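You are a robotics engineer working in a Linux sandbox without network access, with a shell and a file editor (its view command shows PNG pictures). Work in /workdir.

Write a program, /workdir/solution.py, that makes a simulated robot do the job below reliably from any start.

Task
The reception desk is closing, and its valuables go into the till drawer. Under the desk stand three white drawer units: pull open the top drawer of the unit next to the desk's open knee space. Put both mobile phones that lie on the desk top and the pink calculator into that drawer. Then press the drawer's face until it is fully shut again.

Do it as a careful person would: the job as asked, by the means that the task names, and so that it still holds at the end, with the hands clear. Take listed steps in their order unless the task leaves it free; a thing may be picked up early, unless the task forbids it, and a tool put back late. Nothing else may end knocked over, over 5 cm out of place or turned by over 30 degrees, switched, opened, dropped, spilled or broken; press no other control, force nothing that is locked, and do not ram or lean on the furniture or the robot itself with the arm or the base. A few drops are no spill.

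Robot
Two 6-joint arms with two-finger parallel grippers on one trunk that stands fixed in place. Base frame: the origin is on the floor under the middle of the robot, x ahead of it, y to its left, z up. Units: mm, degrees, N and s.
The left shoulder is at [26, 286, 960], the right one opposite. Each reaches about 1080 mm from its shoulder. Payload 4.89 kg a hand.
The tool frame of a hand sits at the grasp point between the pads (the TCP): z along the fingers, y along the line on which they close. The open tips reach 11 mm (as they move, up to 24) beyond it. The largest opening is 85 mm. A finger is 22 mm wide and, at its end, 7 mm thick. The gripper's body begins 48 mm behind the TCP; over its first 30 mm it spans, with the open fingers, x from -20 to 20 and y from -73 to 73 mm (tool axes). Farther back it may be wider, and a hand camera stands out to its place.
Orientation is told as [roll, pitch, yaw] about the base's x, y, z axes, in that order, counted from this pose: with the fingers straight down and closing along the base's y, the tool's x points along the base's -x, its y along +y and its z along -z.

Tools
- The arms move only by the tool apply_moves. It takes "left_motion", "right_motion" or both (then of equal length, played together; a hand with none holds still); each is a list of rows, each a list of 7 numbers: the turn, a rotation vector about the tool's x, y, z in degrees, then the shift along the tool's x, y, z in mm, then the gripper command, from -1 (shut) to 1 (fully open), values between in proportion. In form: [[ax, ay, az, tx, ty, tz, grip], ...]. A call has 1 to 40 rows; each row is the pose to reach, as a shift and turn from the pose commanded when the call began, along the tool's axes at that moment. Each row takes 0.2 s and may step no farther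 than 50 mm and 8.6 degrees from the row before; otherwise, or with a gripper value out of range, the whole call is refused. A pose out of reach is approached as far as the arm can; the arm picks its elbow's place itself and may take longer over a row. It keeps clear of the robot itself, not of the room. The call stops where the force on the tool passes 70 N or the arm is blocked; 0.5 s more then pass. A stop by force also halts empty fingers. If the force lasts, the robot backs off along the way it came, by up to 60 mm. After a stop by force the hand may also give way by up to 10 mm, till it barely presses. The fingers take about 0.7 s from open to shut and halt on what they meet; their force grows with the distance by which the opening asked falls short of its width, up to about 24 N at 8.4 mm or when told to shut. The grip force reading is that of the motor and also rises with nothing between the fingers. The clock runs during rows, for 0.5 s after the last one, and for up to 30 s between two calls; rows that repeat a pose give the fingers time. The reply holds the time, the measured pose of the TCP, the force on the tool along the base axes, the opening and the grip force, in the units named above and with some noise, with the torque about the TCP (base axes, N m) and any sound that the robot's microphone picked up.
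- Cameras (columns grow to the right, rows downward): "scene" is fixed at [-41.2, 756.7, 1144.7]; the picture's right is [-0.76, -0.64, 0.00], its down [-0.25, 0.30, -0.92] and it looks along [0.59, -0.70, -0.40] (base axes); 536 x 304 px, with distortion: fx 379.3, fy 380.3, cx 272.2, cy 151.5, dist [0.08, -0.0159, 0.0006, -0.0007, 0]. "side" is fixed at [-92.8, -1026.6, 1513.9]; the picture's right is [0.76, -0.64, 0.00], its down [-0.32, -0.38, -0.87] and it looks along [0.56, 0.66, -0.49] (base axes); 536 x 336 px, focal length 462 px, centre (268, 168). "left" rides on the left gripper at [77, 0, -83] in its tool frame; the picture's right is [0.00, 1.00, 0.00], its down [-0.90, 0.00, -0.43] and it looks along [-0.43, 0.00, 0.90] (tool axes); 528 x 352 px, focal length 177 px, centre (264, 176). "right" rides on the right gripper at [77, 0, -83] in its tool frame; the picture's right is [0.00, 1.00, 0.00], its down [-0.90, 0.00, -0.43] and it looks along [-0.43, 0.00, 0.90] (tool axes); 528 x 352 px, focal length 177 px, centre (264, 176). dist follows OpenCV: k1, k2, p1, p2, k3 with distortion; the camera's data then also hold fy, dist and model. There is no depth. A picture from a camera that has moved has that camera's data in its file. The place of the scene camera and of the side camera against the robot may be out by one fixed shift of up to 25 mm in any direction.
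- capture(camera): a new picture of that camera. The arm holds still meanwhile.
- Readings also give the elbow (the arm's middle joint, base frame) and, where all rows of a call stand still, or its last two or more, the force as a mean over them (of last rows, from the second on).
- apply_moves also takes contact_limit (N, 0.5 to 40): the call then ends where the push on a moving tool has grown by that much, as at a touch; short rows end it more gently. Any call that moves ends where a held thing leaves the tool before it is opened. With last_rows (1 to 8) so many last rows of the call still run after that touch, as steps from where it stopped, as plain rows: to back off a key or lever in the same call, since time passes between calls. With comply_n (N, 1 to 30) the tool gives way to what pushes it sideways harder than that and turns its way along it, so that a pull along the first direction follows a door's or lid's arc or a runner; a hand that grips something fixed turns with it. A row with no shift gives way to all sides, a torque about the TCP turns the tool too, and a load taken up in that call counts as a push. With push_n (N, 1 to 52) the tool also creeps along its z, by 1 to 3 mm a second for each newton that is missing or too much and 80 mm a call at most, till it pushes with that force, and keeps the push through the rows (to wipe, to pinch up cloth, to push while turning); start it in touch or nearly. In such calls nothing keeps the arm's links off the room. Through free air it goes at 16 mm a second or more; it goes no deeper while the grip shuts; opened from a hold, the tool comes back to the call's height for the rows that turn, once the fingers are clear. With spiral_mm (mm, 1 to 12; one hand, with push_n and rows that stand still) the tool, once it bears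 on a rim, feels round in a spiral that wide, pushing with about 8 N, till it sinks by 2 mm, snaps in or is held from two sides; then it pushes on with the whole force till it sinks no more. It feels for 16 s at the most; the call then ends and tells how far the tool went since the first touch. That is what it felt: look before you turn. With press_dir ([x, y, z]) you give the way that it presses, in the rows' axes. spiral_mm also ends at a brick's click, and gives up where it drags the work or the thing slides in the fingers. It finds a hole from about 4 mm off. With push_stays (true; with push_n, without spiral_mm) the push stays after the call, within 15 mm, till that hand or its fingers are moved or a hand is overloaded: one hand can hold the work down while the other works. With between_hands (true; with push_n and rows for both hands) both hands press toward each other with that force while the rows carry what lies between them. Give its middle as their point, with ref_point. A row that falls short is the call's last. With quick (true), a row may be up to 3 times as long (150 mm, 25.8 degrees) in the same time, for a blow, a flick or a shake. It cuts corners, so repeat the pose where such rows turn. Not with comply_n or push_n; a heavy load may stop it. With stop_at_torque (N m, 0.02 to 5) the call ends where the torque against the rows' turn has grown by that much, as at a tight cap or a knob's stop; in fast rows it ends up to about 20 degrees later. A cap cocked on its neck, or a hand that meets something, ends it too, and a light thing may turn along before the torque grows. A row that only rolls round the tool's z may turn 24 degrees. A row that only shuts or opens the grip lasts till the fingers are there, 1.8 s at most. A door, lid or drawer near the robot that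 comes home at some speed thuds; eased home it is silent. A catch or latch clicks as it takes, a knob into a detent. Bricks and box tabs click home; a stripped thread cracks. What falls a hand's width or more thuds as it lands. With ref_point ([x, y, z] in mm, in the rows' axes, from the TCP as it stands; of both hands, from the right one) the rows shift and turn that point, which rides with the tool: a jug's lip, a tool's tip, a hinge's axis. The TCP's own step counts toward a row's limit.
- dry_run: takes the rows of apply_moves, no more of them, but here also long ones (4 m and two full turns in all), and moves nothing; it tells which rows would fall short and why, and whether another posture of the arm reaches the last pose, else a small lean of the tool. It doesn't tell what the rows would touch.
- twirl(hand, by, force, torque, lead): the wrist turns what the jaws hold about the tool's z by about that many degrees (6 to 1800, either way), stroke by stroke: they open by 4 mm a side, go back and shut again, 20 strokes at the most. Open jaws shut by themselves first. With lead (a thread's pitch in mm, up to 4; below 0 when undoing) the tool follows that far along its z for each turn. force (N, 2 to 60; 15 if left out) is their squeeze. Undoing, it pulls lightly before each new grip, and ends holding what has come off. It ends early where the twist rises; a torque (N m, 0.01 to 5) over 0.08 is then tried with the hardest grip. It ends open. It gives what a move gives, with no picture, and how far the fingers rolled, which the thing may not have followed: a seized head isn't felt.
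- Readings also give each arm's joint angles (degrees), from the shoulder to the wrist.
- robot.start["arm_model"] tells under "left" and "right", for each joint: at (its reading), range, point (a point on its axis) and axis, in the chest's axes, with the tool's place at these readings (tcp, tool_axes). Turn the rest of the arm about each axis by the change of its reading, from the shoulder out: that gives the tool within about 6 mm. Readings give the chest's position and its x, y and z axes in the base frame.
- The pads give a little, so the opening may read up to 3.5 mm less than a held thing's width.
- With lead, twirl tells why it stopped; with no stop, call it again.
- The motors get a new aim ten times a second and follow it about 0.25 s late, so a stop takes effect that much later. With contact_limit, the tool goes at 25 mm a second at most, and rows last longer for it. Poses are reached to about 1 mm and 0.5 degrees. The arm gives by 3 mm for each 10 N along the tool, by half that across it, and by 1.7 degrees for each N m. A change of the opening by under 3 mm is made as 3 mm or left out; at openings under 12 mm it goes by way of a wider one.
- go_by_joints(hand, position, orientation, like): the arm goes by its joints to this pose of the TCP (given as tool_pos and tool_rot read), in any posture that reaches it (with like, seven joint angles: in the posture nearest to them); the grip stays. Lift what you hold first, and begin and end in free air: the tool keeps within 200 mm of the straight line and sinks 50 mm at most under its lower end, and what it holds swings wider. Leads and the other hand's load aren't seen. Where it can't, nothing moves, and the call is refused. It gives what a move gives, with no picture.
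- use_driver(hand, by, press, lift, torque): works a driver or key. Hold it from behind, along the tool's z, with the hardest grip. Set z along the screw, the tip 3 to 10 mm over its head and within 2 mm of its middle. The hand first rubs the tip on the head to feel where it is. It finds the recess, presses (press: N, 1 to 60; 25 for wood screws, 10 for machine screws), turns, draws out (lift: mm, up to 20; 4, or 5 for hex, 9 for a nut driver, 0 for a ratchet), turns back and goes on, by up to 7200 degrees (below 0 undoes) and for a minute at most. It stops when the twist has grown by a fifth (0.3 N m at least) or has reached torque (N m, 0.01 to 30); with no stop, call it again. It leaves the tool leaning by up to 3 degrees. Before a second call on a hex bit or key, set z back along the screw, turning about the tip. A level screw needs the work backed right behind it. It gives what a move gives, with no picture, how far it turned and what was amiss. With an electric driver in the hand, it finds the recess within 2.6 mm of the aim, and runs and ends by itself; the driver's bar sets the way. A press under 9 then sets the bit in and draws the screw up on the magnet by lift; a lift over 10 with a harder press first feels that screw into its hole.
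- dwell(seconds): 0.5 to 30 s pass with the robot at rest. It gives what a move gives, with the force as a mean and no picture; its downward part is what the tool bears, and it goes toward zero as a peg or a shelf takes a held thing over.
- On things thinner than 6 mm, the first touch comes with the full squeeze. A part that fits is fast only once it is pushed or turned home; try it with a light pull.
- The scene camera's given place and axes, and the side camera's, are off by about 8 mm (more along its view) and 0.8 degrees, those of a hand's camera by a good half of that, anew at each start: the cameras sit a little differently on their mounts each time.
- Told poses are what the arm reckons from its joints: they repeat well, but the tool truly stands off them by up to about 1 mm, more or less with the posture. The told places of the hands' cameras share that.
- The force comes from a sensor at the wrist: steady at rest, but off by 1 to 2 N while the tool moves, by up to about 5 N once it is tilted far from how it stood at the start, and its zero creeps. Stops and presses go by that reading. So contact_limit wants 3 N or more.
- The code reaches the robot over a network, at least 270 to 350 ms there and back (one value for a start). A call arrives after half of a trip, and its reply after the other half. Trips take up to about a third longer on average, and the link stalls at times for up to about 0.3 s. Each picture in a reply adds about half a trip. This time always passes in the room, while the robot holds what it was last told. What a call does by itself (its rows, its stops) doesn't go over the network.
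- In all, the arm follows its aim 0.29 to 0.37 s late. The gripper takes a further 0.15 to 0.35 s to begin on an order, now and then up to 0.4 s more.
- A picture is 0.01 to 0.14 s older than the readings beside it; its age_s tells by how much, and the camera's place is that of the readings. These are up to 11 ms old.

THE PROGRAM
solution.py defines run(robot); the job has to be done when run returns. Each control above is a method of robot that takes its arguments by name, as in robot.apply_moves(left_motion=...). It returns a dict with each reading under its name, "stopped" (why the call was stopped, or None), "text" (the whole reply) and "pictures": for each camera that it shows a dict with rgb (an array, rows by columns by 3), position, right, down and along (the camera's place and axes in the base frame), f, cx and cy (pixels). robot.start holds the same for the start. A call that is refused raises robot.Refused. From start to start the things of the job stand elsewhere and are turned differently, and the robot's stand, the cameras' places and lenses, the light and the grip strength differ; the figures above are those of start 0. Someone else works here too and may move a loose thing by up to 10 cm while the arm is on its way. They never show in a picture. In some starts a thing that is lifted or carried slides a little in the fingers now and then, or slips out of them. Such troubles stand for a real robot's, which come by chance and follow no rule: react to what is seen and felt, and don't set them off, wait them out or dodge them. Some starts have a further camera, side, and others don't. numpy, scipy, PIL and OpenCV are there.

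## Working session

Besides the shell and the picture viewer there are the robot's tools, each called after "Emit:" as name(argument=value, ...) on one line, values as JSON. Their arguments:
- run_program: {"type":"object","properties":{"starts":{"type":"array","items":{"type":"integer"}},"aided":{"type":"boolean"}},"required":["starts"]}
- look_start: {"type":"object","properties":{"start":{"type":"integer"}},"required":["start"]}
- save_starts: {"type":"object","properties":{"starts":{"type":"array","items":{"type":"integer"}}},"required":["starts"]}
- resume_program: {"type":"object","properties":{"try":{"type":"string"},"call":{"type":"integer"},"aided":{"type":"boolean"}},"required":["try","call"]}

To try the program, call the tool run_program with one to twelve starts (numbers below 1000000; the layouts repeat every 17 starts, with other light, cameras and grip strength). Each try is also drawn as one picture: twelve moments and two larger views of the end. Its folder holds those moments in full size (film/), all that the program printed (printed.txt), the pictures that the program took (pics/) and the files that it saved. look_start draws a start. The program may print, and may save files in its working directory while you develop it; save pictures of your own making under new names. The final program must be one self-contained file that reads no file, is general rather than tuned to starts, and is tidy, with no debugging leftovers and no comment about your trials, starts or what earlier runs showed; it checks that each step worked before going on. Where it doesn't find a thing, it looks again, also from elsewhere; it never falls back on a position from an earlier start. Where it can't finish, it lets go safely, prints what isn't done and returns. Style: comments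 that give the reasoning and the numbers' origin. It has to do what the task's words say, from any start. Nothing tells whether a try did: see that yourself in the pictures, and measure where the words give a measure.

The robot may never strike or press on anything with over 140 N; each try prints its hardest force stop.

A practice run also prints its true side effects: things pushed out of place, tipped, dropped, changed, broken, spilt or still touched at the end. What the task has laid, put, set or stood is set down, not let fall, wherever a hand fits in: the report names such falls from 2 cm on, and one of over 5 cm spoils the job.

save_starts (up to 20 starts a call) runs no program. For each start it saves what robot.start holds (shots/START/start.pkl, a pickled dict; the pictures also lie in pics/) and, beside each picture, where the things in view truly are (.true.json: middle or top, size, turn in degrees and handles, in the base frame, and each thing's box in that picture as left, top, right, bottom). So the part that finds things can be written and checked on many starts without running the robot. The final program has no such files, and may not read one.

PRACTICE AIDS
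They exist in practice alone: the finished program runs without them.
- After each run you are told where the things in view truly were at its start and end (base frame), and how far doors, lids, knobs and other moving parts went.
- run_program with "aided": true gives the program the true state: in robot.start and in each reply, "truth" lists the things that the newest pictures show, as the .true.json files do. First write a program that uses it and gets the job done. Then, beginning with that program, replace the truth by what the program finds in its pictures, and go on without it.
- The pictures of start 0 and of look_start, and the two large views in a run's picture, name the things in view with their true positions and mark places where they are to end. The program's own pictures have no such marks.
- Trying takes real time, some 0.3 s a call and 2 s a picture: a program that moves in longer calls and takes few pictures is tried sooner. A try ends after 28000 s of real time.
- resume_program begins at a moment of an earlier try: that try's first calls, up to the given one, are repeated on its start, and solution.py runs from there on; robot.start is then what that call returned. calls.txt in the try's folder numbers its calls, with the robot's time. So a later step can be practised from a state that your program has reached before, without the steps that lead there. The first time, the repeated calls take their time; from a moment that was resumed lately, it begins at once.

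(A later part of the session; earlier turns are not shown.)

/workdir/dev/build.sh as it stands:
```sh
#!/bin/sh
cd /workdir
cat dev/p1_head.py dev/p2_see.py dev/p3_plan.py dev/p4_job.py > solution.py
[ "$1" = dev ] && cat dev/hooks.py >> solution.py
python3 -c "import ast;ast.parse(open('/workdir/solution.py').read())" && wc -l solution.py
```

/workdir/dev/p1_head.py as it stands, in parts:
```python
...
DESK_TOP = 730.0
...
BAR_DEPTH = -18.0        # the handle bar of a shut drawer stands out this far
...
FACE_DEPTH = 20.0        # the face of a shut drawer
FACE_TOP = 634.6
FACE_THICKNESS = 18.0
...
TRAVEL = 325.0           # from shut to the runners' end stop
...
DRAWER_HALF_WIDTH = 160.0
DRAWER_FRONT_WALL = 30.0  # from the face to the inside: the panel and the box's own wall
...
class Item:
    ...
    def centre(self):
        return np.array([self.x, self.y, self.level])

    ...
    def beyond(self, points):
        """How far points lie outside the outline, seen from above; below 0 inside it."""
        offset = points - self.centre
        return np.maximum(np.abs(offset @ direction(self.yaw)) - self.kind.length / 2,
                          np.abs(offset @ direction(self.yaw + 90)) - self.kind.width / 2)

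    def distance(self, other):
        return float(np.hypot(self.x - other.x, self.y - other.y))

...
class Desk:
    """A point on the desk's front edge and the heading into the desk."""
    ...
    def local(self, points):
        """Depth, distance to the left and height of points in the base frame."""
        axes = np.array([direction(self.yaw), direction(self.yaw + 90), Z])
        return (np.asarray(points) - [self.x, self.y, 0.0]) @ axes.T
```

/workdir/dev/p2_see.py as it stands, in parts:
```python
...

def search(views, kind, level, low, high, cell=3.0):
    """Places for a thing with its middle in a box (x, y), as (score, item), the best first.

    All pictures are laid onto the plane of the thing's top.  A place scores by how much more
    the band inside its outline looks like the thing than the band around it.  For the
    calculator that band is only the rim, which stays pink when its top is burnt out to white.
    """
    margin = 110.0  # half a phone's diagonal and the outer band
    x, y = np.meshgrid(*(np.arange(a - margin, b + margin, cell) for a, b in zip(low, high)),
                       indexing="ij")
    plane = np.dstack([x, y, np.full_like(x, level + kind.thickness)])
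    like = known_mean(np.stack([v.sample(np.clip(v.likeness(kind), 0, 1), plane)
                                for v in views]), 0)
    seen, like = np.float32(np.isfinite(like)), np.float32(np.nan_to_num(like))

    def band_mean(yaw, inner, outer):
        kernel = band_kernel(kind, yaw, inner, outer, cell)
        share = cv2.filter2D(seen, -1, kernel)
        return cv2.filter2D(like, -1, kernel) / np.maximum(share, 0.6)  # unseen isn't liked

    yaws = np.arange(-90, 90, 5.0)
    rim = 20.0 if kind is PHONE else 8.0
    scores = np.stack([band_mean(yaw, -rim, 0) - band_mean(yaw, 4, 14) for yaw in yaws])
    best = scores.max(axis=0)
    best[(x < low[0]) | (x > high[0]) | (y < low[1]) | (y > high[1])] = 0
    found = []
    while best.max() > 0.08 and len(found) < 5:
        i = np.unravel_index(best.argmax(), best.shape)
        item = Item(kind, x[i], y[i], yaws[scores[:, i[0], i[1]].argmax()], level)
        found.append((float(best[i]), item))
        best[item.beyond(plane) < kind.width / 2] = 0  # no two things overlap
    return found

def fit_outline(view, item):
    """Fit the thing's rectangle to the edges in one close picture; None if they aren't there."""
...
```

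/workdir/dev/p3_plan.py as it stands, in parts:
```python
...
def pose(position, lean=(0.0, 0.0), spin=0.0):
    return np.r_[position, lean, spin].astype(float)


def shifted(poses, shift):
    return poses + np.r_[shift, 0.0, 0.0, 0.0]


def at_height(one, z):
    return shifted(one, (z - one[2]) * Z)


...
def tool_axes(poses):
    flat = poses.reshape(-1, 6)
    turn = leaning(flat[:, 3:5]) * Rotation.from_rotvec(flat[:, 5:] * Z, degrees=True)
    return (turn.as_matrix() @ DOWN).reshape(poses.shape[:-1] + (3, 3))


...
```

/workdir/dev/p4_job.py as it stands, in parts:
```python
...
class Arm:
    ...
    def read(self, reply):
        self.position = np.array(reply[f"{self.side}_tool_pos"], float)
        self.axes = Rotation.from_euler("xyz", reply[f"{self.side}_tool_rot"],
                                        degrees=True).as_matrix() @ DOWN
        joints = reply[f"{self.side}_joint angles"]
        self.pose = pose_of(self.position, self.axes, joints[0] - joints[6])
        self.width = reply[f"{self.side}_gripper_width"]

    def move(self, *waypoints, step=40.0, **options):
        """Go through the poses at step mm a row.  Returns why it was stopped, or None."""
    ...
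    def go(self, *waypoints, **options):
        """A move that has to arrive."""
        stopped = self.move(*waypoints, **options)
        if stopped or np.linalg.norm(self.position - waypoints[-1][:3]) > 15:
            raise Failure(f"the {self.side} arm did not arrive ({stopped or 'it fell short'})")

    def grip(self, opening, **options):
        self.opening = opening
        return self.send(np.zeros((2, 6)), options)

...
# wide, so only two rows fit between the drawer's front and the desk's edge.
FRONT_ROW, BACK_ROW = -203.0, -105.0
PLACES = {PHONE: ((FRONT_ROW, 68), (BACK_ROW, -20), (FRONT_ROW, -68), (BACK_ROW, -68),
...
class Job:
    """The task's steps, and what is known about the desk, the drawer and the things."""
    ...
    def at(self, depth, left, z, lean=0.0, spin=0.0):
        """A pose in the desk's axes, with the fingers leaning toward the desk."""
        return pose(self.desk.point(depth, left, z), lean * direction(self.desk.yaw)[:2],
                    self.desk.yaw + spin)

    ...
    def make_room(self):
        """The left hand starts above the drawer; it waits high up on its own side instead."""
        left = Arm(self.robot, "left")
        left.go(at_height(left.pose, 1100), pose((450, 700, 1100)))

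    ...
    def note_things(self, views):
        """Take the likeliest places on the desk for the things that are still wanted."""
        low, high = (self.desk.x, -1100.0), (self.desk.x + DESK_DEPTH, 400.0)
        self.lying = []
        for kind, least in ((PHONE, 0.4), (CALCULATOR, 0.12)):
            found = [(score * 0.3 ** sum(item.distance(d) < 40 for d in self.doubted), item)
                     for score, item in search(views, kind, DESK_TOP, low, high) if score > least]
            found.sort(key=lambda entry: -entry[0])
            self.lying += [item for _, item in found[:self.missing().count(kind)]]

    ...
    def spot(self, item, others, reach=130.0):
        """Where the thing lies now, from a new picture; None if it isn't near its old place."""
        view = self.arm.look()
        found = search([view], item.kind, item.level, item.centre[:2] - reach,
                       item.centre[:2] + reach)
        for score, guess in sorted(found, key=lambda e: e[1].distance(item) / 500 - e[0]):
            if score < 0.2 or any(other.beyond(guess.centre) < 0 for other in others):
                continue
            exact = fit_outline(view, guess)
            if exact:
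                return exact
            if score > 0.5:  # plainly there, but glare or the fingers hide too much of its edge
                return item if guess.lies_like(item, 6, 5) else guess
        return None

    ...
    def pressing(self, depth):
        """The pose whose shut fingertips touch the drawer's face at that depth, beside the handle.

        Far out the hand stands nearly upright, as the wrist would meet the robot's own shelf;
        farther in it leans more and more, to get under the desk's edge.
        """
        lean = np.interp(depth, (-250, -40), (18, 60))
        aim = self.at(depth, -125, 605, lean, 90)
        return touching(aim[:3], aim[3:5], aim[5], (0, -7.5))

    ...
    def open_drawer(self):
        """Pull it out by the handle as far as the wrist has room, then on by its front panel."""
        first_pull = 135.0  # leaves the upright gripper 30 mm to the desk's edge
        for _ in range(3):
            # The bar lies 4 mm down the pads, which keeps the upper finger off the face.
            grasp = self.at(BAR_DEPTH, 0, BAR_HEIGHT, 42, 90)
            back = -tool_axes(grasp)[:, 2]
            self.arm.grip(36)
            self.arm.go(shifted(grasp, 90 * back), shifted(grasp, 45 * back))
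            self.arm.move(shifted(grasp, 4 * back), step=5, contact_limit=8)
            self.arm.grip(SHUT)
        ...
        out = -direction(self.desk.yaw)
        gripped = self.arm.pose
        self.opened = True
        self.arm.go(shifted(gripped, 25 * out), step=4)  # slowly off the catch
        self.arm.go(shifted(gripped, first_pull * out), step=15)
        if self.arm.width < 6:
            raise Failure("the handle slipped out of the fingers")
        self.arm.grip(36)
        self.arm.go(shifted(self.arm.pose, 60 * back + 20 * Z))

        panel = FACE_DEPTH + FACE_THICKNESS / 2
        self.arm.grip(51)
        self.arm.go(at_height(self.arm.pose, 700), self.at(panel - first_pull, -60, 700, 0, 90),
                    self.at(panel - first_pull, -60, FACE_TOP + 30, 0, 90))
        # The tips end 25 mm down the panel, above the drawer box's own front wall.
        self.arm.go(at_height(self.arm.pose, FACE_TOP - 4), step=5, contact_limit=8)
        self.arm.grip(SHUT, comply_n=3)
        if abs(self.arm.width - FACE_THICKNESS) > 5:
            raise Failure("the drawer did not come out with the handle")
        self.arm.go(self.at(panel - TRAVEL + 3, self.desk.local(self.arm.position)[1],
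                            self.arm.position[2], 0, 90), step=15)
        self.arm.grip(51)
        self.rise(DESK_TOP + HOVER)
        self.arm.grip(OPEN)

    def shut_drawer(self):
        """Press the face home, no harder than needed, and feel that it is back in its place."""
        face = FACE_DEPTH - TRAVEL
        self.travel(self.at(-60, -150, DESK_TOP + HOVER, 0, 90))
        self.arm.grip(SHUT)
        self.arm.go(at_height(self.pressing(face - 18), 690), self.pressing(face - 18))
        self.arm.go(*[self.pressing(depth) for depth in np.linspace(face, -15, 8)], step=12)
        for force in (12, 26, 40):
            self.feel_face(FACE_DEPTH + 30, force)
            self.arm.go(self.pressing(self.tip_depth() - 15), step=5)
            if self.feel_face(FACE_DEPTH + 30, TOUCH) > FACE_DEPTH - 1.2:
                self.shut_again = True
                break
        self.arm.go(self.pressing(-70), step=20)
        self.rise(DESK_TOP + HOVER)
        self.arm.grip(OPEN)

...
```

```bash
cd /workdir && cut -c1-190 runs/007_start2/log.txt | sed 's/np.float64//g' | grep -v "^  PIC"
```

```text
t4.1 make_room:764<<module>:74 n16  p[ 449.3  700.1 1100.1    0.1   -0.1    0.1] F[0.3, -0.2, 0.0] T[0.04, 0.04, 0.01] w85.2 
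t6.1 rise:757<survey:775 n5  p[ 540.3 -244.1 1120.     0.     0.    -0.1] F[0.1, -0.4, -1.0] T[0.04, 0.01, -0.02] w85.2 
t8.3 pictures_from:769<survey:778 n6  p[ 629.9  -99.6 1119.8    9.8   -0.2   -0.1] F[0.9, -0.2, -0.8] T[0.02, 0.08, 0.0] w85.2 
t11.5 pictures_from:769<survey:778 n9  p[ 630.8 -380.8 1119.    10.2    0.2    0.1] F[0.5, 0.2, -0.9] T[-0.04, 0.06, -0.02] w85.2 
t14.6 pictures_from:769<survey:778 n8  p[ 630.2 -659.3 1119.6   10.2    0.2    0.1] F[0.1, 0.1, -0.5] T[-0.03, -0.01, 0.0] w85.2 
t17.2 pictures_from:769<survey:778 n6  p[ 789.9 -720.3 1118.9    5.9   -0.2    0.2] F[0.5, -0.3, -0.7] T[0.04, 0.05, 0.01] w85.2 
t20.3 pictures_from:769<survey:778 n8  p[ 800.9 -450.7 1121.     5.8    0.1   -0.4] F[0.3, -0.5, -0.2] T[0.07, 0.02, 0.0] w85.2 
t23.4 pictures_from:769<survey:778 n8  p[ 769.8 -179.4 1119.2    8.     0.     0.3] F[0.4, -0.1, -0.8] T[0.02, 0.01, 0.01] w85.2 
  calibrate_mount [ 77.3   3.  -85.5]
  find_desk_edge Desk(x=(651.0), y=(-412.1048228382092), yaw=(7.105427357601002e-15))
  find_posts [[661.0, -628.0, 932.0], [941.0, -611.0, 924.0], [993.0, -167.0, 1012.0]]
  search [(0.82, 883, -289, 80), (0.74, 736, -325, -45), (0.24, 757, 278, -90), (0.21, 1270, -136, 10)]
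  search [(0.73, 886, -484, 80), (0.33, 913, 344, 0), (0.28, 1012, 344, 0), (0.23, 1072, -565, -5)]
t29.6 travel:754<find_drawer:835 n11  p[481.6 -19.9 900.   20.1  -0.1  -0.1] F[0.7, 0.1, -1.0] T[-0.03, 0.03, 0.0] w85.2 
t31.6 look_from:831<find_drawer:836 n5  p[481.7 -19.7 749.9  27.8  -0.   -0.3] F[1.7, -0.1, -0.7] T[-0.01, 0.16, 0.01] w85.2 
t34.5 look_from:831<find_drawer:836 n7  p[479.3 200.4 749.3  28.2   0.2   0.1] F[1.2, -0.4, -0.9] T[0.02, 0.07, 0.02] w85.2 
t37.2 look_from:831<find_drawer:836 n6  p[480.6 369.3 750.3  28.1  -0.2   0. ] F[1.6, -0.1, -0.7] T[-0.01, 0.13, 0.0] w85.2 
  find_handles [[-18.0, 640.0], [-16.0, 1136.0]]
t39.7 look_from:831<find_drawer:840 n5  p[501.7 228.4 750.   28.1   0.    0.1] F[1.4, 0.6, -0.7] T[-0.09, 0.14, -0.06] w85.2 
  find_handles [[-16.0, 642.0]]
  move_origin (((2.0), (642.0)), Desk(x=(653.0), y=(229.8951771617908), yaw=(7.105427357601002e-15)))
t42.6 grip:685<find_drawer:847 n2  p[501.6 228.4 749.9  28.1  -0.1   0.1] F[1.0, 1.1, -0.6] T[-0.15, 0.08, -0.08] w0.0 
t48.2 find_drawer:848<<module>:74 n23  p[630.  105.  609.5  59.8  -0.   90. ] F[2.5, 1.1, -1.4] T[-0.15, 0.01, -0.19] w0.0 
t51.4 feel_face:870<find_drawer:849 n21 {'contact_limit': 4.5} p[647.7 105.3 610.   59.9  -0.   90. ] F[1.7, 1.4, -2.1] T[-0.16, -0.09, -0.19] w0.0 stopped in row 12 (right hand): the force 
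  feel_face 19.138449480311905
  move_origin (((-0.8615505196880946), 0), Desk(x=(652.1384494803119), y=(229.8951771617908), yaw=(7.105427357601002e-15)))
t53.2 find_drawer:850<<module>:74 n4  p[558.  104.6 612.7  54.1   0.3  90.1] F[1.7, 1.1, -2.7] T[-0.15, -0.16, -0.16] w0.0 
t55.5 grip:685<open_drawer:881 n2  p[558.1 104.5 612.5  54.    0.3  90.1] F[2.0, 1.3, -1.9] T[-0.16, -0.06, -0.18] w36.0 
t57.9 open_drawer:882<<module>:74 n7  p[604.6 229.6 603.8  42.2  -0.1  89.7] F[1.9, 0.4, -0.5] T[-0.08, 0.12, -0.06] w36.0 
t60.9 open_drawer:883<<module>:74 n10 {'contact_limit': 8} p[631.6 230.  572.7  41.8  -0.2  89.9] F[2.0, 0.5, -1.0] T[-0.1, 0.11, -0.05] w36.0 
t63.1 grip:685<open_drawer:884 n2  p[630.8 230.2 572.   41.7  -0.2  89.9] F[-0.6, 0.5, -1.0] T[-0.12, 0.34, -0.09] w11.6 
t65.7 open_drawer:894<<module>:74 n8  p[607.5 230.  571.9  41.8  -0.   90. ] F[5.1, 0.8, -1.2] T[-0.04, -0.09, -0.09] w11.6 
t68.5 open_drawer:895<<module>:74 n9  p[495.7 230.1 572.   41.8   0.2  90. ] F[6.0, 1.2, -1.0] T[-0.03, 0.18, -0.1] w11.6 
t70.3 grip:685<open_drawer:898 n2  p[494.6 229.7 572.9  41.8   0.2  90.1] F[2.4, 0.3, -1.2] T[-0.07, 0.13, -0.05] w36.0 
t71.9 open_drawer:899<<module>:74 n3  p[454.9 230.4 637.4  41.7  -0.1  90.3] F[1.9, 0.6, -1.6] T[-0.1, 0.03, -0.08] w36.0 
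t73.8 grip:685<open_drawer:902 n2  p[454.9 230.4 637.4  41.7  -0.1  90.3] F[2.0, 0.6, -1.6] T[-0.1, 0.04, -0.07] w51.2 
t76.9 open_drawer:903<<module>:74 n11  p[545.4 169.5 664.8   0.1   0.1  89.9] F[0.2, 0.4, -0.2] T[-0.05, -0.01, 0.01] w51.2 
t79.5 open_drawer:906<<module>:74 n8 {'contact_limit': 8} p[545.6 169.7 630.1   0.2  -0.   89.9] F[-0.1, -0.3, 0.3] T[0.05, -0.03, 0.01] w51.2 
t81.6 grip:685<open_drawer:907 n2 {'comply_n': 3} p[545.2 169.7 630.3   0.1  -0.   89.9] F[-1.6, 0.0, 0.4] T[-0.06, 0.09, 0.01] w17.9 
t85.4 open_drawer:910<<module>:74 n14  p[360.7 169.3 630.7   0.4   0.3  89.9] F[3.6, -1.1, -0.3] T[0.01, -0.3, 0.0] w17.9 
t87.2 grip:685<open_drawer:912 n2  p[359.2 170.  630.6  -0.2   0.   89.9] F[0.4, -0.6, -0.3] T[0.09, 0.05, 0.01] w50.8 
t89.3 rise:757<open_drawer:913 n6  p[359.5 169.3 830.   -0.2   0.   89.9] F[-0.5, -0.6, -0.2] T[0.07, -0.08, -0.02] w50.8 
t91.3 grip:685<open_drawer:914 n2  p[359.5 169.3 829.9  -0.2   0.   89.9] F[-0.6, -0.7, -0.4] T[0.09, -0.09, -0.02] w85.2 
t95.8 travel:754<fetch:970 n17  p[ 735.6 -324.8  829.5   -0.1    0.3  134.7] F[-0.1, -0.5, -0.3] T[0.06, -0.03, -0.01] w85.2 
  search [(0.69, 736, -322, -50), (0.48, 865, -370, 80), (0.25, 607, -280, -65), (0.23, 853, -238, -15)]
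  fit_outline phon(733.8,-322.7,-45.8,L730) err al-0.4 ac0.1 y0.2
t98.3 fetch:972<stow_things:947 n4  p[ 734.2 -323.   772.4    0.1   -0.3  134.7] F[0.1, 0.0, 0.1] T[0.0, 0.01, 0.02] w85.2 
  search [(0.91, 607, -439, -90), (0.61, 733, -322, -45), (0.52, 610, -325, -90), (0.52, 862, -280, -80)]
  fit_outline phon(733.6,-323.0,-45.9,L730) err al-0.3 ac-0.3 y0.1
t100.5 fetch:972<stow_things:947 n2  p[ 733.5 -323.4  771.6    0.     0.3  134.1] F[0.5, -0.5, 0.0] T[0.06, 0.04, 0.02] w85.2 
t103.1 fetch:973<stow_things:947 n8 {'contact_limit': 4.5} p[ 733.6 -322.9  746.5    0.2   -0.2  134.1] F[-0.3, 0.2, -0.7] T[-0.03, -0.08, 0.0] w85.2 
  search [(0.65, 733, -323, -45), (0.5, 625, -362, -90), (0.29, 841, -278, -65), (0.25, 814, -404, -45)]
  fit_outline phon(733.6,-322.7,-45.9,L730) err al-0.5 ac-0.1 y0.1
t106.5 grip:685<fetch:983 n2  p[ 733.7 -322.9  746.7    0.2   -0.2  134.1] F[0.0, -1.0, 2.2] T[0.1, 0.24, 0.05] w72.8 
t108.5 carry:1037<fetch:986 n5  p[ 733.5 -323.   779.7    0.2   -0.2  134.1] F[0.0, -0.3, -2.4] T[0.03, -0.02, -0.02] w72.8 
t116.7 carry:1038<fetch:986 n36  p[548.9 231.1 593.1  -0.2  -0.1  90.1] F[0.3, 0.1, -2.1] T[-0.04, 0.02, 0.01] w72.8 
  fit_outline phon(548.8,231.3,-89.9,L577) err al0.3 ac0.2 y0.1
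t120.3 lay_down:1069<carry:1045 n9  p[449.8 298.1 593.6   0.2   0.1  89.6] F[0.3, -0.1, -0.9] T[0.02, 0.0, 0.0] w72.8 
t124.5 lay_down:1070<carry:1045 n18 {'contact_limit': 6} p[449.2 297.4 553.8   0.   -0.1  90.1] F[1.4, 0.3, -2.3] T[-0.02, 0.04, -0.03] w72.8 stopped in row 16 (right hand): the force on the
t126.3 grip:685<carry:1048 n2  p[449.5 298.2 553.8   0.1   0.   90.1] F[2.4, -1.0, -1.8] T[0.1, -0.04, -0.01] w84.8 
t128.1 check_where_it_lies:1084<carry:1049 n4  p[448.7 297.8 657.1   0.1   0.   90.2] F[0.2, -0.3, -0.2] T[0.05, 0.02, 0.0] w85.2 
  search [(0.72, 441, 299, -90), (0.21, 438, 185, 85), (0.2, 279, 164, -45), (0.18, 279, 416, -10)]
  fit_outline phon(443.8,297.6,-89.8,L537) err al-0.6 ac0.8 y0.2
t131.0 rise:757<check_where_it_lies:1091 n6  p[449.9 297.1 830.2   0.1   0.   90.2] F[0.1, -0.8, -0.5] T[0.11, 0.01, 0.01] w85.2 
t138.5 travel:754<fetch:970 n32  p[ 888.4 -471.6  827.5   -0.3    0.1  -99.8] F[0.2, 0.0, 0.1] T[0.01, 0.04, 0.0] w85.2 
  search [(0.85, 886, -481, 80), (0.37, 1009, -562, 10), (0.25, 907, -385, 80)]
  fit_outline calc(886.7,-483.1,80.3,L730) err al0.9 ac0.4 y0.3
t141.0 fetch:972<stow_things:947 n4  p[ 889.2 -470.9  771.9    0.1    0.2  -99.8] F[0.3, -0.2, -0.2] T[0.03, 0.03, 0.02] w85.2 
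  search [(0.91, 886, -480, 80), (0.32, 1006, -558, 10), (0.3, 907, -384, 75), (0.09, 865, -576, 75)]
  fit_outline calc(887.0,-482.4,80.4,L730) err al1.5 ac0.3 y0.4
t143.1 fetch:972<stow_things:947 n2  p[ 889.2 -470.9  772.     0.1    0.2  -99.8] F[0.2, -0.2, -0.2] T[0.03, 0.01, 0.02] w85.2 
t145.7 fetch:973<stow_things:947 n8 {'contact_limit': 4.5} p[ 888.7 -470.9  746.3   -0.1   -0.2  -99.8] F[0.3, 0.3, -0.4] T[-0.05, 0.04, 0.02] w85.2 
  search [(0.89, 886, -479, 80), (0.34, 907, -383, 75), (0.32, 1000, -551, 5), (0.13, 1015, -461, -80)]
  fit_outline calc(887.4,-482.0,80.3,L730) err al2.1 ac-0.1 y0.3
t149.2 grip:685<fetch:983 n2  p[ 888.8 -470.8  746.8   -0.1   -0.3  -99.8] F[-1.3, 0.1, 4.3] T[0.24, 0.09, 0.04] w80.0 
t151.3 carry:1037<fetch:986 n5  p[ 888.8 -470.7  779.7   -0.    -0.2  -99.8] F[0.2, -0.3, -1.4] T[0.03, 0.0, 0.01] w80.0 
t160.3 carry:1038<fetch:986 n40  p[544.  228.9 613.9  -0.1  -0.2 -89.8] F[0.4, -0.4, -1.1] T[0.06, 0.03, 0.02] w80.0 
t161.7 carry:1038<fetch:986 n2  p[547.2 229.3 592.1  -0.1  -0.2 -89.8] F[0.5, 0.0, -0.7] T[-0.01, 0.07, 0.0] w80.0 
  fit_outline calc(547.3,218.1,-89.7,L576) err al-2.1 ac0.3 y0.3
t165.2 lay_down:1069<carry:1045 n10  p[448.6 156.7 591.7  -0.1  -0.2 -89.8] F[0.6, 0.1, -1.5] T[0.01, 0.08, 0.01] w80.0 
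t169.3 lay_down:1070<carry:1045 n17 {'contact_limit': 6} p[449.6 157.1 553.6   0.    0.  -89.8] F[-0.2, -0.9, 0.5] T[0.04, -0.03, 0.03] w80.0 stopped in row 16 (right hand): the force on the
t171.1 grip:685<carry:1048 n2  p[449.5 156.8 553.9   0.2   0.4 -89.9] F[1.1, -0.3, -1.0] T[0.05, 0.03, 0.01] w85.2 
t172.8 check_where_it_lies:1084<carry:1049 n4  p[449.2 156.2 656.7   0.2   0.4 -89.9] F[0.1, -0.1, -0.6] T[0.0, 0.0, -0.01] w85.2 
  search [(0.93, 448, 146, -90), (0.21, 448, 245, -90), (0.1, 529, 125, -5), (0.09, 448, 47, -90)]
  fit_outline calc(449.0,144.4,89.8,L537) err al-0.4 ac-1.0 y-0.2
t175.8 rise:757<check_where_it_lies:1091 n6  p[449.5 156.3 830.7   0.2   0.4 -89.9] F[1.2, -0.2, -0.1] T[0.03, 0.15, 0.0] w85.2 
t182.1 travel:754<fetch:970 n26  p[ 882.1 -290.   829.    -0.    -0.2   79.9] F[0.1, 0.0, -0.6] T[0.01, 0.0, 0.0] w85.2 
  search [(0.8, 883, -286, 80), (0.19, 859, -397, 75), (0.13, 823, -202, -45)]
  fit_outline phon(883.2,-285.3,80.3,L730) err al-0.2 ac-0.3 y0.3
t184.6 fetch:972<stow_things:947 n4  p[ 884.  -284.6  771.5   -0.2    0.2   80.3] F[0.6, -0.5, -0.2] T[0.07, 0.07, 0.03] w85.2 
  search [(0.83, 883, -285, 80), (0.26, 907, -174, 75), (0.24, 862, -396, 80), (0.1, 820, -213, -30)]
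  fit_outline phon(883.2,-285.1,80.3,L730) err al-0.1 ac-0.2 y0.3
t186.7 fetch:972<stow_things:947 n2  p[ 882.7 -284.8  772.6    0.1   -0.2   80.3] F[0.5, -0.2, -0.4] T[0.02, 0.07, 0.0] w85.2 
t189.3 fetch:973<stow_things:947 n8 {'contact_limit': 4.5} p[ 883.  -285.8  746.3   -0.1    0.3   80.3] F[0.8, -0.4, -0.2] T[0.06, 0.09, -0.01] w85.2 
  search [(0.85, 883, -285, 80), (0.26, 862, -396, 80), (0.23, 904, -174, 80), (0.15, 817, -237, -10)]
  fit_outline phon(883.2,-284.8,80.1,L730) err al0.2 ac-0.1 y0.1
t192.7 grip:685<fetch:983 n2  p[ 882.9 -285.7  746.5   -0.1    0.3   80.3] F[0.1, -0.3, 0.2] T[0.21, 0.12, 0.05] w72.8 
t194.7 carry:1037<fetch:986 n5  p[ 882.7 -285.5  779.3   -0.2    0.2   80.3] F[0.5, 0.4, -2.5] T[-0.08, 0.04, -0.02] w72.8 
t202.7 carry:1038<fetch:986 n35  p[547.5 229.9 591.1   0.2   0.1  90. ] F[0.2, 0.1, -1.7] T[-0.03, 0.01, 0.02] w72.8 
  fit_outline phon(547.6,230.4,89.9,L575) err al0.4 ac-0.6 y-0.1
t204.8 lay_down:1069<carry:1045 n3  p[547.3 209.8 590.5  -0.   -0.4  90. ] F[-0.2, 0.2, -2.6] T[-0.03, -0.04, 0.01] w72.8 
t209.0 lay_down:1070<carry:1045 n17 {'contact_limit': 6} p[548.1 210.  553.3  -0.2   0.3  90. ] F[0.0, -0.5, 0.4] T[-0.05, -0.02, -0.02] w72.8 stopped in row 16 (right hand): the force on th
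t210.8 grip:685<carry:1048 n2  p[547.4 209.5 553.4  -0.1   0.3  90. ] F[0.4, -0.3, -0.8] T[0.04, 0.03, 0.0] w85.2 
t212.6 check_where_it_lies:1084<carry:1049 n4  p[547.4 209.7 657.1  -0.1   0.3  90. ] F[0.8, -0.8, -0.5] T[0.1, 0.1, -0.01] w85.2 
  search [(0.83, 441, 298, -90), (0.68, 546, 211, -90), (0.28, 543, 97, 85), (0.22, 621, 253, 5)]
  fit_outline phon(548.1,210.5,89.8,L537) err al-0.5 ac1.1 y-0.2
t215.5 rise:757<check_where_it_lies:1091 n6  p[546.9 209.3 829.9  -0.1   0.3  90. ] F[0.1, -0.3, -0.2] T[0.05, 0.02, -0.01] w85.2 
t217.6 travel:754<shut_drawer:919 n5  p[591.9  79.9 830.4   0.1  -0.   90. ] F[0.1, -0.4, -0.5] T[0.06, 0.0, 0.01] w85.2 
t220.2 grip:685<shut_drawer:920 n2  p[591.9  80.1 830.5   0.1  -0.1  90. ] F[0.1, -0.4, -0.4] T[0.07, 0.0, 0.01] w0.0 
t223.2 shut_drawer:921<<module>:74 n11  p[314.5 105.  631.5  18.1  -0.   89.9] F[1.4, 0.1, -0.7] T[0.0, 0.14, 0.03] w0.0 
t224.4 shut_drawer:922<<module>:74 n31  p[314.7 105.2 631.6  18.    0.1  89.9] F[1.5, 0.2, -0.6] T[-0.02, 0.15, 0.01] w0.0 
t226.2 grip:685<let_go:1101 n2  p[314.8 105.2 631.6  18.1   0.1  89.9] F[1.3, -0.1, -0.8] T[0.02, 0.11, 0.02] w24.8 
t230.2 let_go:1102<<module>:74 n15 {'contact_limit': 15} p[293.2 105.  698.1  18.    0.1  89.9] F[0.7, -0.5, -0.8] T[0.07, 0.04, 0.01] w24.8 
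```

View /workdir/runs/007_start2/film.png

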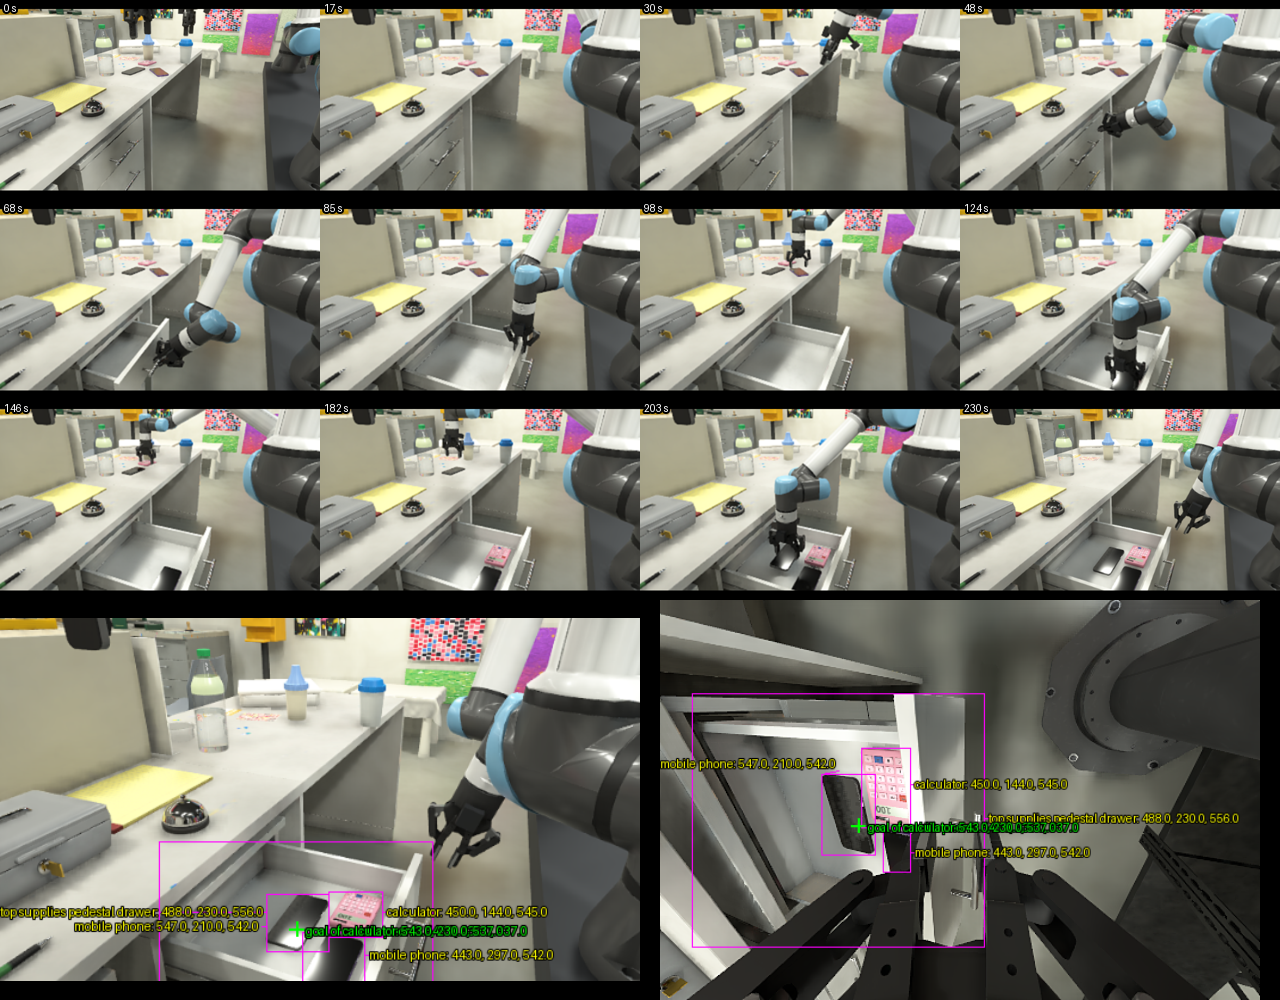

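```bash
cd /workdir && tail -6 runs/007_start2/calls.txt | cut -c1-400; cat dev/p1_head.py dev/p2_see.py dev/p3_plan.py dev/p4_job.py > solution.py; cat >> solution.py <<'EOF'

def run(robot):
    job = Job(robot); job.desk = Desk(652.1, 229.9, 0.0); job.arm.opening = 0
    face = FACE_DEPTH - TRAVEL
    send = robot.apply_moves
    class R:
        def apply_moves(self, **k):
            rows = np.array(k['right_motion']); print(rows.round(1)[:4], len(rows))
            print('DRY', robot.dry_run(right_motion=k['right_motion'])['text'][:1500])
            r = send(**k); print('\n'.join(l for l in r['text'].split('\n') if not l.startswith('left'))); return r
    job.arm.robot = R()
    job.arm.move(*[job.pressing(depth) for depth in np.linspace(face, -15, 8)], step=12)
EOF
```

```text
96 217.6 s apply_moves
97 220.2 s apply_moves
98 223.2 s apply_moves
99 224.4 s apply_moves
100 226.2 s apply_moves
101 230.2 s apply_moves
```

Emit:
resume_program(try="007_start2", call=98, aided=true)

```text
start 2: the program ran to its end; ended at 225 s after 2 calls; force stops 0; side effects: none; picture: runs/008_start2/film.png
truly, at the start (base frame, mm): top supplies pedestal drawer middle [813.0, 230.0, 556.0], slid to 0.0 (shut 0.0, open 325.0); mobile phone middle [883.0, -285.0, 734.0], turned 170.0 degrees; mobile phone middle [734.0, -323.0, 734.0], turned -136.0 degrees; calculator middle [887.0, -484.0, 738.0], turned -10.0 degrees; desk bell middle [760.0, 250.0, 761.0], turned -90.0 degrees; shaker cup lid middle [660.0, -625.0, 867.0], turned 90.0 degrees; shaker cup middle [660.0, -625.0, 798.0], turned 90.0 degrees
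truly, at the end (base frame, mm): top supplies pedestal drawer middle [488.0, 230.0, 556.0], slid to 325.0 (shut 0.0, open 325.0); mobile phone middle [547.0, 210.0, 542.0], turned -180.0 degrees; top supplies pedestal drawer inside top [543.0, 230.0, 537.0], turned -90.0 degrees; mobile phone middle [443.0, 297.0, 542.0], turned -180.0 degrees; calculator middle [450.0, 144.0, 545.0], turned 0.0 degrees
truly, parts that move: top supplies pedestal drawer slides from 0 (shut) to 325 (open) mm: 0 at the start, 0 to 325 on the way, 325 at the end; cash box key turns from 0 (shut) to 90 (open) degrees: -0 at the start, -0 to -0 on the way, -0 at the end; cash box lid turns from 0 (shut) to 105 (open) degrees: -0 at the start, -0 to -0 on the way, -0 at the end; middle supplies pedestal drawer slides from 0 (shut) to 325 (open) mm: 0 at the start, 0 to 0 on the way, 0 at the end
[[ -0.1  -0.   -0.    0.1  -7.6   5.6  -1. ]
 [ -0.1  -0.   -0.1   0.2 -15.1  11.2  -1. ]
 [ -0.1  -0.   -0.1   0.2 -25.   14.5  -1. ]
 [ -0.1  -0.   -0.1   0.1 -34.8  17.7  -1. ]] 31
DRY right hand would fall short: row 1, 2, 3 (row 1: the arm would meet the robot's body; short by 9.0 mm and 0.0 degrees; another posture of the arm reaches the last pose)
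time: 224.7
right_tool_pos: [315.0, 105.3, 631.5]
right_tool_rot: [-18.1, -0.1, 89.9]
right_contact_force: [1.4, 0.2, -0.6]
right_ft_torque: [-0.02, 0.14, 0.01]
right_gripper_width: 0.0
right_grip_force: 28.6
right_joint angles: [57.1, 52.0, 0.0, 112.4, 174.5, 105.0, -34.1]
right_elbow: [236.1, -135.0, 1221.8]
right hand out of reach, approached as far as the arm can: row 1 (row 1: the arm would meet the robot's body; short by 9.0 mm and 0.0 degrees)
right joints allow a turn about the tool's z of: [200.0, -140.0]
chest position: [-0.1, 0.2, 959.9]
chest axes: [[1.0, 0.0, 0.0], [0.0, 1.0, 0.0], [0.0, 0.0, 1.0]]
```

```bash
cd /workdir; cat dev/p1_head.py dev/p2_see.py dev/p3_plan.py dev/p4_job.py > solution.py; cat >> solution.py <<'EOF'

def run(robot):
    import re
    job = Job(robot); job.make_room(); arm = job.arm
    arm.go(pose((500, 0, 900), (0, 0), 90))
    def limit(y, z, lean, spin=90):
        xs = np.arange(580, 229, -10)
        part = np.array([pose((x, y, z), (lean, 0), spin) for x in xs])
        turns = Rotation.from_matrix(arm.axes.T @ tool_axes(part)).as_rotvec(degrees=True)
        rows = np.c_[turns, (part[:, :3] - arm.position) @ arm.axes, np.ones(len(xs))].tolist()
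        t = robot.dry_run(right_motion=rows)['text']
        m = re.search(r'short: rows? (\d+)', t)
        if not m: return '  ok '
        return f"{xs[int(m.group(1)) - 1]}{'b' if 'body' in t else '?'} "
    leans = (-8, 0, 8, 16, 24, 33, 42, 51, 60)
    print('lean', leans)
    for z in (632, 575):
        for y in (5, 70, 130, 180, 230, 280):
            print(z, y, *[limit(y, z, l) for l in leans])
EOF
```

```text
(no output)
```

Emit:
run_program(starts=[2], aided=true)

```text
start 2: the program ran to its end; ended at 43 s after 110 calls; force stops 0; side effects: none; picture: runs/009_start2/film.png
truly, at the start (base frame, mm): top supplies pedestal drawer middle [813.0, 230.0, 556.0], slid to 0.0 (shut 0.0, open 325.0); mobile phone middle [883.0, -285.0, 734.0], turned 170.0 degrees; mobile phone middle [734.0, -323.0, 734.0], turned -136.0 degrees; calculator middle [887.0, -484.0, 738.0], turned -10.0 degrees; desk bell middle [760.0, 250.0, 761.0], turned -90.0 degrees; shaker cup lid middle [660.0, -625.0, 867.0], turned 90.0 degrees; shaker cup middle [660.0, -625.0, 798.0], turned 90.0 degrees
truly, at the end (base frame, mm): top supplies pedestal drawer middle [813.0, 230.0, 556.0], slid to 0.0 (shut 0.0, open 325.0); mobile phone middle [883.0, -285.0, 734.0], turned 170.0 degrees; mobile phone middle [734.0, -323.0, 734.0], turned -136.0 degrees; calculator middle [887.0, -484.0, 738.0], turned -10.0 degrees; desk bell middle [760.0, 250.0, 761.0], turned -90.0 degrees
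truly, parts that move: top supplies pedestal drawer slides from 0 (shut) to 325 (open) mm: 0 at the start, 0 to 0 on the way, 0 at the end
lean (-8, 0, 8, 16, 24, 33, 42, 51, 60)
632 5   ok    ok    ok  240b  370b  410b  430b  430b  430b 
632 70   ok    ok    ok  240b  370b  400b  430b  430b  430b 
632 130   ok    ok    ok  240b  360b  390b  420b  430b  430b 
632 180   ok    ok    ok  240b  350b  390b  420b  430b  430b 
632 230   ok    ok    ok  240b  340b  390b  410b  430b  430b 
632 280   ok  260?  290?  320?  350?  380b  410b  430b  430b 
575 5 240b  280b  320b  350b  380b  410b  390b  410b  410b 
575 70 230b  270b  310b  340b  370b  400b  400b  410b  410b 
575 130   ok  260b  300b  330b  360b  390b  400b  410b  410b 
575 180   ok  260b  290b  330b  360b  390b  400b  410b  410b 
575 230   ok  250b  290b  320b  350b  390b  400b  410b  410b 
575 280   ok  250b  280b  320b  350b  380b  390b  410b  410b
```

```bash
cd /workdir && python3 - <<'EOF'
def sub(path, *pairs):
    s=open(path).read()
    for a,b in pairs:
        assert s.count(a)==1,(path,a,s.count(a))
        s=s.replace(a,b)
    open(path,'w').write(s)
sub('dev/p1_head.py',
('''        return (np.asarray(points) - [self.x, self.y, 0.0]) @ axes.T
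''','''        return (np.asarray(points) - [self.x, self.y, 0.0]) @ axes.T

    def has_ground(self, points, level):
        """Which points lie over the desk's top or, for the lower level, in the open drawer."""
        depth, left, _ = np.moveaxis(self.local(points), -1, 0)
        if level == DESK_TOP:
            return depth > 0
        return (depth > FACE_DEPTH - TRAVEL + DRAWER_FRONT_WALL) & (abs(left) < DRAWER_HALF_WIDTH)
'''))
sub('dev/p2_see.py',
("def search(views, kind, level, low, high, cell=3.0):","def search(views, kind, desk, level, low, high):"),
("    margin = 110.0  # half a phone's diagonal and the outer band\n","    cell, margin = 3.0, 110.0  # the margin is half a phone's diagonal and the outer band\n"),
("    seen, like = np.float32(np.isfinite(like)), np.float32(np.nan_to_num(like))\n",
 "    ground = desk.has_ground(plane, level)  # the floor beside it can be as dark as a phone\n    seen = np.float32(np.isfinite(like) & ground)\n    like = np.float32(np.nan_to_num(like)) * seen\n"),
("    best[(x < low[0]) |","    best[~ground | (x < low[0]) |"))
sub('dev/p4_job.py',
("FRONT_ROW, BACK_ROW = -203.0, -105.0","FRONT_ROW, BACK_ROW = -195.0, -98.0"),
("""                     for score, item in search(views, kind, DESK_TOP, low, high) if score > least]""",
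"""                     for score, item in search(views, kind, self.desk, DESK_TOP, low, high)
                     if score > least]"""),
("""        found = search([view], item.kind, item.level, item.centre[:2] - reach,
                       item.centre[:2] + reach)
        for score, guess in sorted(found, key=lambda e: e[1].distance(item) / 500 - e[0]):
            if score < 0.2 or any(other.beyond(guess.centre) < 0 for other in others):
                continue
            exact = fit_outline(view, guess)
            if exact:
                return exact
            if score > 0.5:""",
"""        found = search([view], item.kind, self.desk, item.level, item.centre[:2] - reach,
                       item.centre[:2] + reach)
        found = [(score, guess) for score, guess in found
                 if score > 0.2 and all(other.beyond(guess.centre) > 0 for other in others)]
        found.sort(key=lambda entry: entry[1].distance(item) / 500 - entry[0])
        for _, guess in found:
            exact = fit_outline(view, guess)
            if exact:
                return exact
        for score, guess in found:
            if score > 0.5:"""),
("""        lean = np.interp(depth, (-250, -40), (18, 60))
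        aim = self.at(depth, -125, 605, lean, 90)""","""        lean = np.interp(depth, (-170, -40), (6, 62))
        aim = self.at(depth, -125, 608, lean, 90)"""),
("first_pull = 135.0  # leaves the upright gripper 30 mm to the desk's edge","first_pull = 122.0  # leaves the upright gripper 20 mm to the desk's edge"),
("""        self.arm.go(shifted(self.arm.pose, 60 * back + 20 * Z))

        panel = FACE_DEPTH + FACE_THICKNESS / 2
        self.arm.grip(51)
        self.arm.go(at_height(self.arm.pose, 700), self.at(panel - first_pull, -60, 700, 0, 90),
                    self.at(panel - first_pull, -60, FACE_TOP + 30, 0, 90))
""","""
        panel = FACE_DEPTH + FACE_THICKNESS / 2
        self.arm.go(shifted(self.arm.pose, 35 * back),
                    self.at(BAR_DEPTH - first_pull, 0, 690, 10, 90), step=25)
        self.arm.grip(51)
        self.arm.go(self.at(panel - first_pull, -60, 690, 0, 90),
                    self.at(panel - first_pull, -60, FACE_TOP + 30, 0, 90))
"""),
("""        self.arm.go(self.at(panel - TRAVEL + 3, self.desk.local(self.arm.position)[1],
                            self.arm.position[2], 0, 90), step=15)
""","""        rest = self.desk.local(self.arm.position)[0] - (panel - TRAVEL)
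        self.arm.go(shifted(self.arm.pose, (rest - 10) * out), step=15)
        self.arm.move(shifted(self.arm.pose, 16 * out), step=2, contact_limit=6)  # to the end stop
"""),
("""        self.arm.go(*[self.pressing(depth) for depth in np.linspace(face, -15, 8)], step=12)""",
"""        self.arm.go(*[self.pressing(depth) for depth in (-170, -125, -80, -40, -15)], step=12)"""),
)
EOF
dev/build.sh dev
cat > dev/lg.sh <<'EOF'
#!/bin/sh
# usage: lg.sh RUN [grep pattern]
sed 's/np.float64//g; s/<<module>:74//; s/(right hand): //; s/  */ /g' /workdir/runs/$1/log.txt | grep -E "${2:-.}" | cut -c1-${3:-170}
EOF
chmod +x dev/lg.sh
```

```text
1198 solution.py
```

Emit:
run_program(starts=[0,3,13,14], aided=true)

```text
start 0: the program ran to its end; ended at 428 s after 254 calls; force stops 0; side effects: none; picture: runs/010_start0/film.png
truly, at the start (base frame, mm): top supplies pedestal drawer middle [813.0, 230.0, 556.0], slid to 0.0 (shut 0.0, open 325.0); mobile phone middle [833.0, -226.0, 734.0], turned 38.0 degrees; mobile phone middle [737.0, -383.0, 734.0], turned -72.0 degrees; calculator middle [1032.0, -368.0, 738.0], turned -162.0 degrees; desk bell middle [760.0, 250.0, 761.0], turned -90.0 degrees; shaker cup lid middle [660.0, -625.0, 867.0], turned 90.0 degrees; shaker cup middle [660.0, -625.0, 798.0], turned 90.0 degrees
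truly, at the end (base frame, mm): top supplies pedestal drawer middle [813.0, 230.0, 556.0], slid to -0.0 (shut 0.0, open 325.0); mobile phone middle [833.0, -226.0, 734.0], turned 38.0 degrees; mobile phone middle [737.0, -383.0, 734.0], turned -72.0 degrees; calculator middle [1032.0, -368.0, 738.0], turned -162.0 degrees; desk bell middle [760.0, 250.0, 761.0], turned -90.0 degrees; notepad middle [960.0, 180.0, 734.0], turned 0.0 degrees
truly, parts that move: top supplies pedestal drawer slides from 0 (shut) to 325 (open) mm: 0 at the start, 0 to 325 on the way, -0 at the end; cash box key turns from 0 (shut) to 90 (open) degrees: -0 at the start, -0 to -0 on the way, -0 at the end; cash box lid turns from 0 (shut) to 105 (open) degrees: -0 at the start, -0 to -0 on the way, -0 at the end; middle supplies pedestal drawer slides from 0 (shut) to 325 (open) mm: 0 at the start, 0 to 0 on the way, 0 at the end
Not done: a phone is not in the drawer; a phone is not in the drawer; a calculator is not in the drawer.

start 3: the program ran to its end; ended at 350 s after 155 calls; force stops 0; side effects: none; picture: runs/010_start3/film.png
truly, at the start (base frame, mm): top supplies pedestal drawer middle [813.0, 180.0, 556.0], slid to 0.0 (shut 0.0, open 325.0); mobile phone middle [1037.0, -458.0, 734.0], turned 64.0 degrees; mobile phone middle [721.0, -507.0, 734.0], turned 152.0 degrees; calculator middle [872.0, -311.0, 738.0], turned -98.0 degrees; desk bell middle [760.0, 200.0, 761.0], turned -90.0 degrees; shaker cup lid middle [660.0, -675.0, 867.0], turned 90.0 degrees; lid middle [991.0, -215.0, 993.0], turned 90.0 degrees; shaker cup middle [660.0, -675.0, 798.0], turned 90.0 degrees; water bottle middle [991.0, -215.0, 864.0], turned 90.0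 degrees; drink flask lid middle [938.0, -657.0, 878.0], turned 90.0 degrees; drink flask middle [938.0, -657.0, 793.0], turned 90.0 degrees
truly, at the end (base frame, mm): top supplies pedestal drawer middle [813.0, 180.0, 556.0], slid to -0.0 (shut 0.0, open 325.0); mobile phone middle [892.0, 158.0, 542.0], turned 0.0 degrees; mobile phone middle [794.0, 248.0, 542.0], turned 179.0 degrees; calculator middle [794.0, 93.0, 545.0], turned 180.0 degrees; desk bell middle [760.0, 200.0, 761.0], turned -90.0 degrees; notepad middle [960.0, 130.0, 734.0], turned 0.0 degrees
truly, parts that move: top supplies pedestal drawer slides from 0 (shut) to 325 (open) mm: 0 at the start, 0 to 325 on the way, -0 at the end; cash box key turns from 0 (shut) to 90 (open) degrees: -0 at the start, -0 to -0 on the way, -0 at the end; cash box lid turns from 0 (shut) to 105 (open) degrees: -0 at the start, -0 to -0 on the way, -0 at the end; middle supplies pedestal drawer slides from 0 (shut) to 325 (open) mm: 0 at the start, 0 to 0 on the way, 0 at the end
Both phones and the calculator are in the drawer, and it is shut.

start 13: the program ran to its end; ended at 428 s after 247 calls; force stops 0; side effects: none; picture: runs/010_start13/film.png
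truly, at the start (base frame, mm): top supplies pedestal drawer middle [813.0, 230.0, 556.0], slid to 0.0 (shut 0.0, open 325.0); mobile phone middle [1115.0, -346.0, 734.0], turned -81.0 degrees; mobile phone middle [763.0, -299.0, 734.0], turned -82.0 degrees; calculator middle [861.0, -488.0, 738.0], turned -81.0 degrees; desk bell middle [760.0, 250.0, 761.0], turned -90.0 degrees; shaker cup lid middle [660.0, -625.0, 867.0], turned 90.0 degrees; shaker cup middle [660.0, -625.0, 798.0], turned 90.0 degrees; cash box key middle [812.0, 485.0, 760.0], turned to -0.0 degrees (shut 0.0, open 90.0); notepad middle [960.0, 180.0, 734.0], turned 0.0 degrees; cash box lid middle [897.0, 480.0, 806.0], turned to -0.0 degrees (shut 0.0, open 105.0); cash box middle [900.0, 480.0, 756.0], turned -90.0 degrees; lid middle [991.0, -165.0, 993.0], turned 90.0 degrees
truly, at the end (base frame, mm): top supplies pedestal drawer middle [813.0, 230.0, 556.0], slid to -0.0 (shut 0.0, open 325.0); mobile phone middle [937.0, -358.0, 734.0], turned -81.0 degrees; mobile phone middle [790.0, 299.0, 542.0], turned 0.0 degrees; calculator middle [790.0, 134.0, 545.0], turned 0.0 degrees; desk bell middle [760.0, 250.0, 761.0], turned -90.0 degrees; notepad middle [960.0, 180.0, 734.0], turned 0.0 degrees
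truly, parts that move: top supplies pedestal drawer slides from 0 (shut) to 325 (open) mm: 0 at the start, 0 to 325 on the way, -0 at the end; cash box key turns from 0 (shut) to 90 (open) degrees: -0 at the start, -0 to -0 on the way, -0 at the end; cash box lid turns from 0 (shut) to 105 (open) degrees: -0 at the start, -0 to -0 on the way, -0 at the end; middle supplies pedestal drawer slides from 0 (shut) to 325 (open) mm: 0 at the start, 0 to 0 on the way, 0 at the end
Not done: a phone is not in the drawer.

start 14: the program ran to its end; ended at 447 s after 250 calls; force stops 0; side effects: none; picture: runs/010_start14/film.png
truly, at the start (base frame, mm): top supplies pedestal drawer middle [763.0, 130.0, 556.0], slid to 0.0 (shut 0.0, open 325.0); mobile phone middle [1076.0, -520.0, 734.0], turned -102.0 degrees; mobile phone middle [696.0, -331.0, 734.0], turned -142.0 degrees; calculator middle [698.0, -603.0, 738.0], turned -81.0 degrees; desk bell middle [710.0, 150.0, 761.0], turned -90.0 degrees; shaker cup lid middle [610.0, -725.0, 867.0], turned 90.0 degrees; shaker cup middle [610.0, -725.0, 798.0], turned 90.0 degrees; notepad middle [910.0, 80.0, 734.0], turned 0.0 degrees; cash box key middle [763.0, 385.0, 760.0], turned to -0.0 degrees (shut 0.0, open 90.0); cash box lid middle [847.0, 380.0, 806.0], turned to -0.0 degrees (shut 0.0, open 105.0); cash box middle [850.0, 380.0, 756.0], turned -90.0 degrees; drink flask lid middle [888.0, -707.0, 878.0], turned 90.0 degrees
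truly, at the end (base frame, mm): top supplies pedestal drawer middle [763.0, 130.0, 556.0], slid to -0.0 (shut 0.0, open 325.0); mobile phone middle [945.0, -470.0, 734.0], turned -102.0 degrees; mobile phone middle [740.0, 199.0, 542.0], turned 179.0 degrees; calculator middle [738.0, 43.0, 545.0], turned -1.0 degrees; desk bell middle [710.0, 150.0, 761.0], turned -90.0 degrees; notepad middle [910.0, 80.0, 734.0], turned 0.0 degrees
truly, parts that move: top supplies pedestal drawer slides from 0 (shut) to 325 (open) mm: 0 at the start, 0 to 325 on the way, -0 at the end; cash box key turns from 0 (shut) to 90 (open) degrees: -0 at the start, -0 to -0 on the way, -0 at the end; cash box lid turns from 0 (shut) to 105 (open) degrees: -0 at the start, -0 to -0 on the way, -0 at the end; middle supplies pedestal drawer slides from 0 (shut) to 325 (open) mm: 0 at the start, 0 to 0 on the way, 0 at the end
Not done: a phone is not in the drawer.
```

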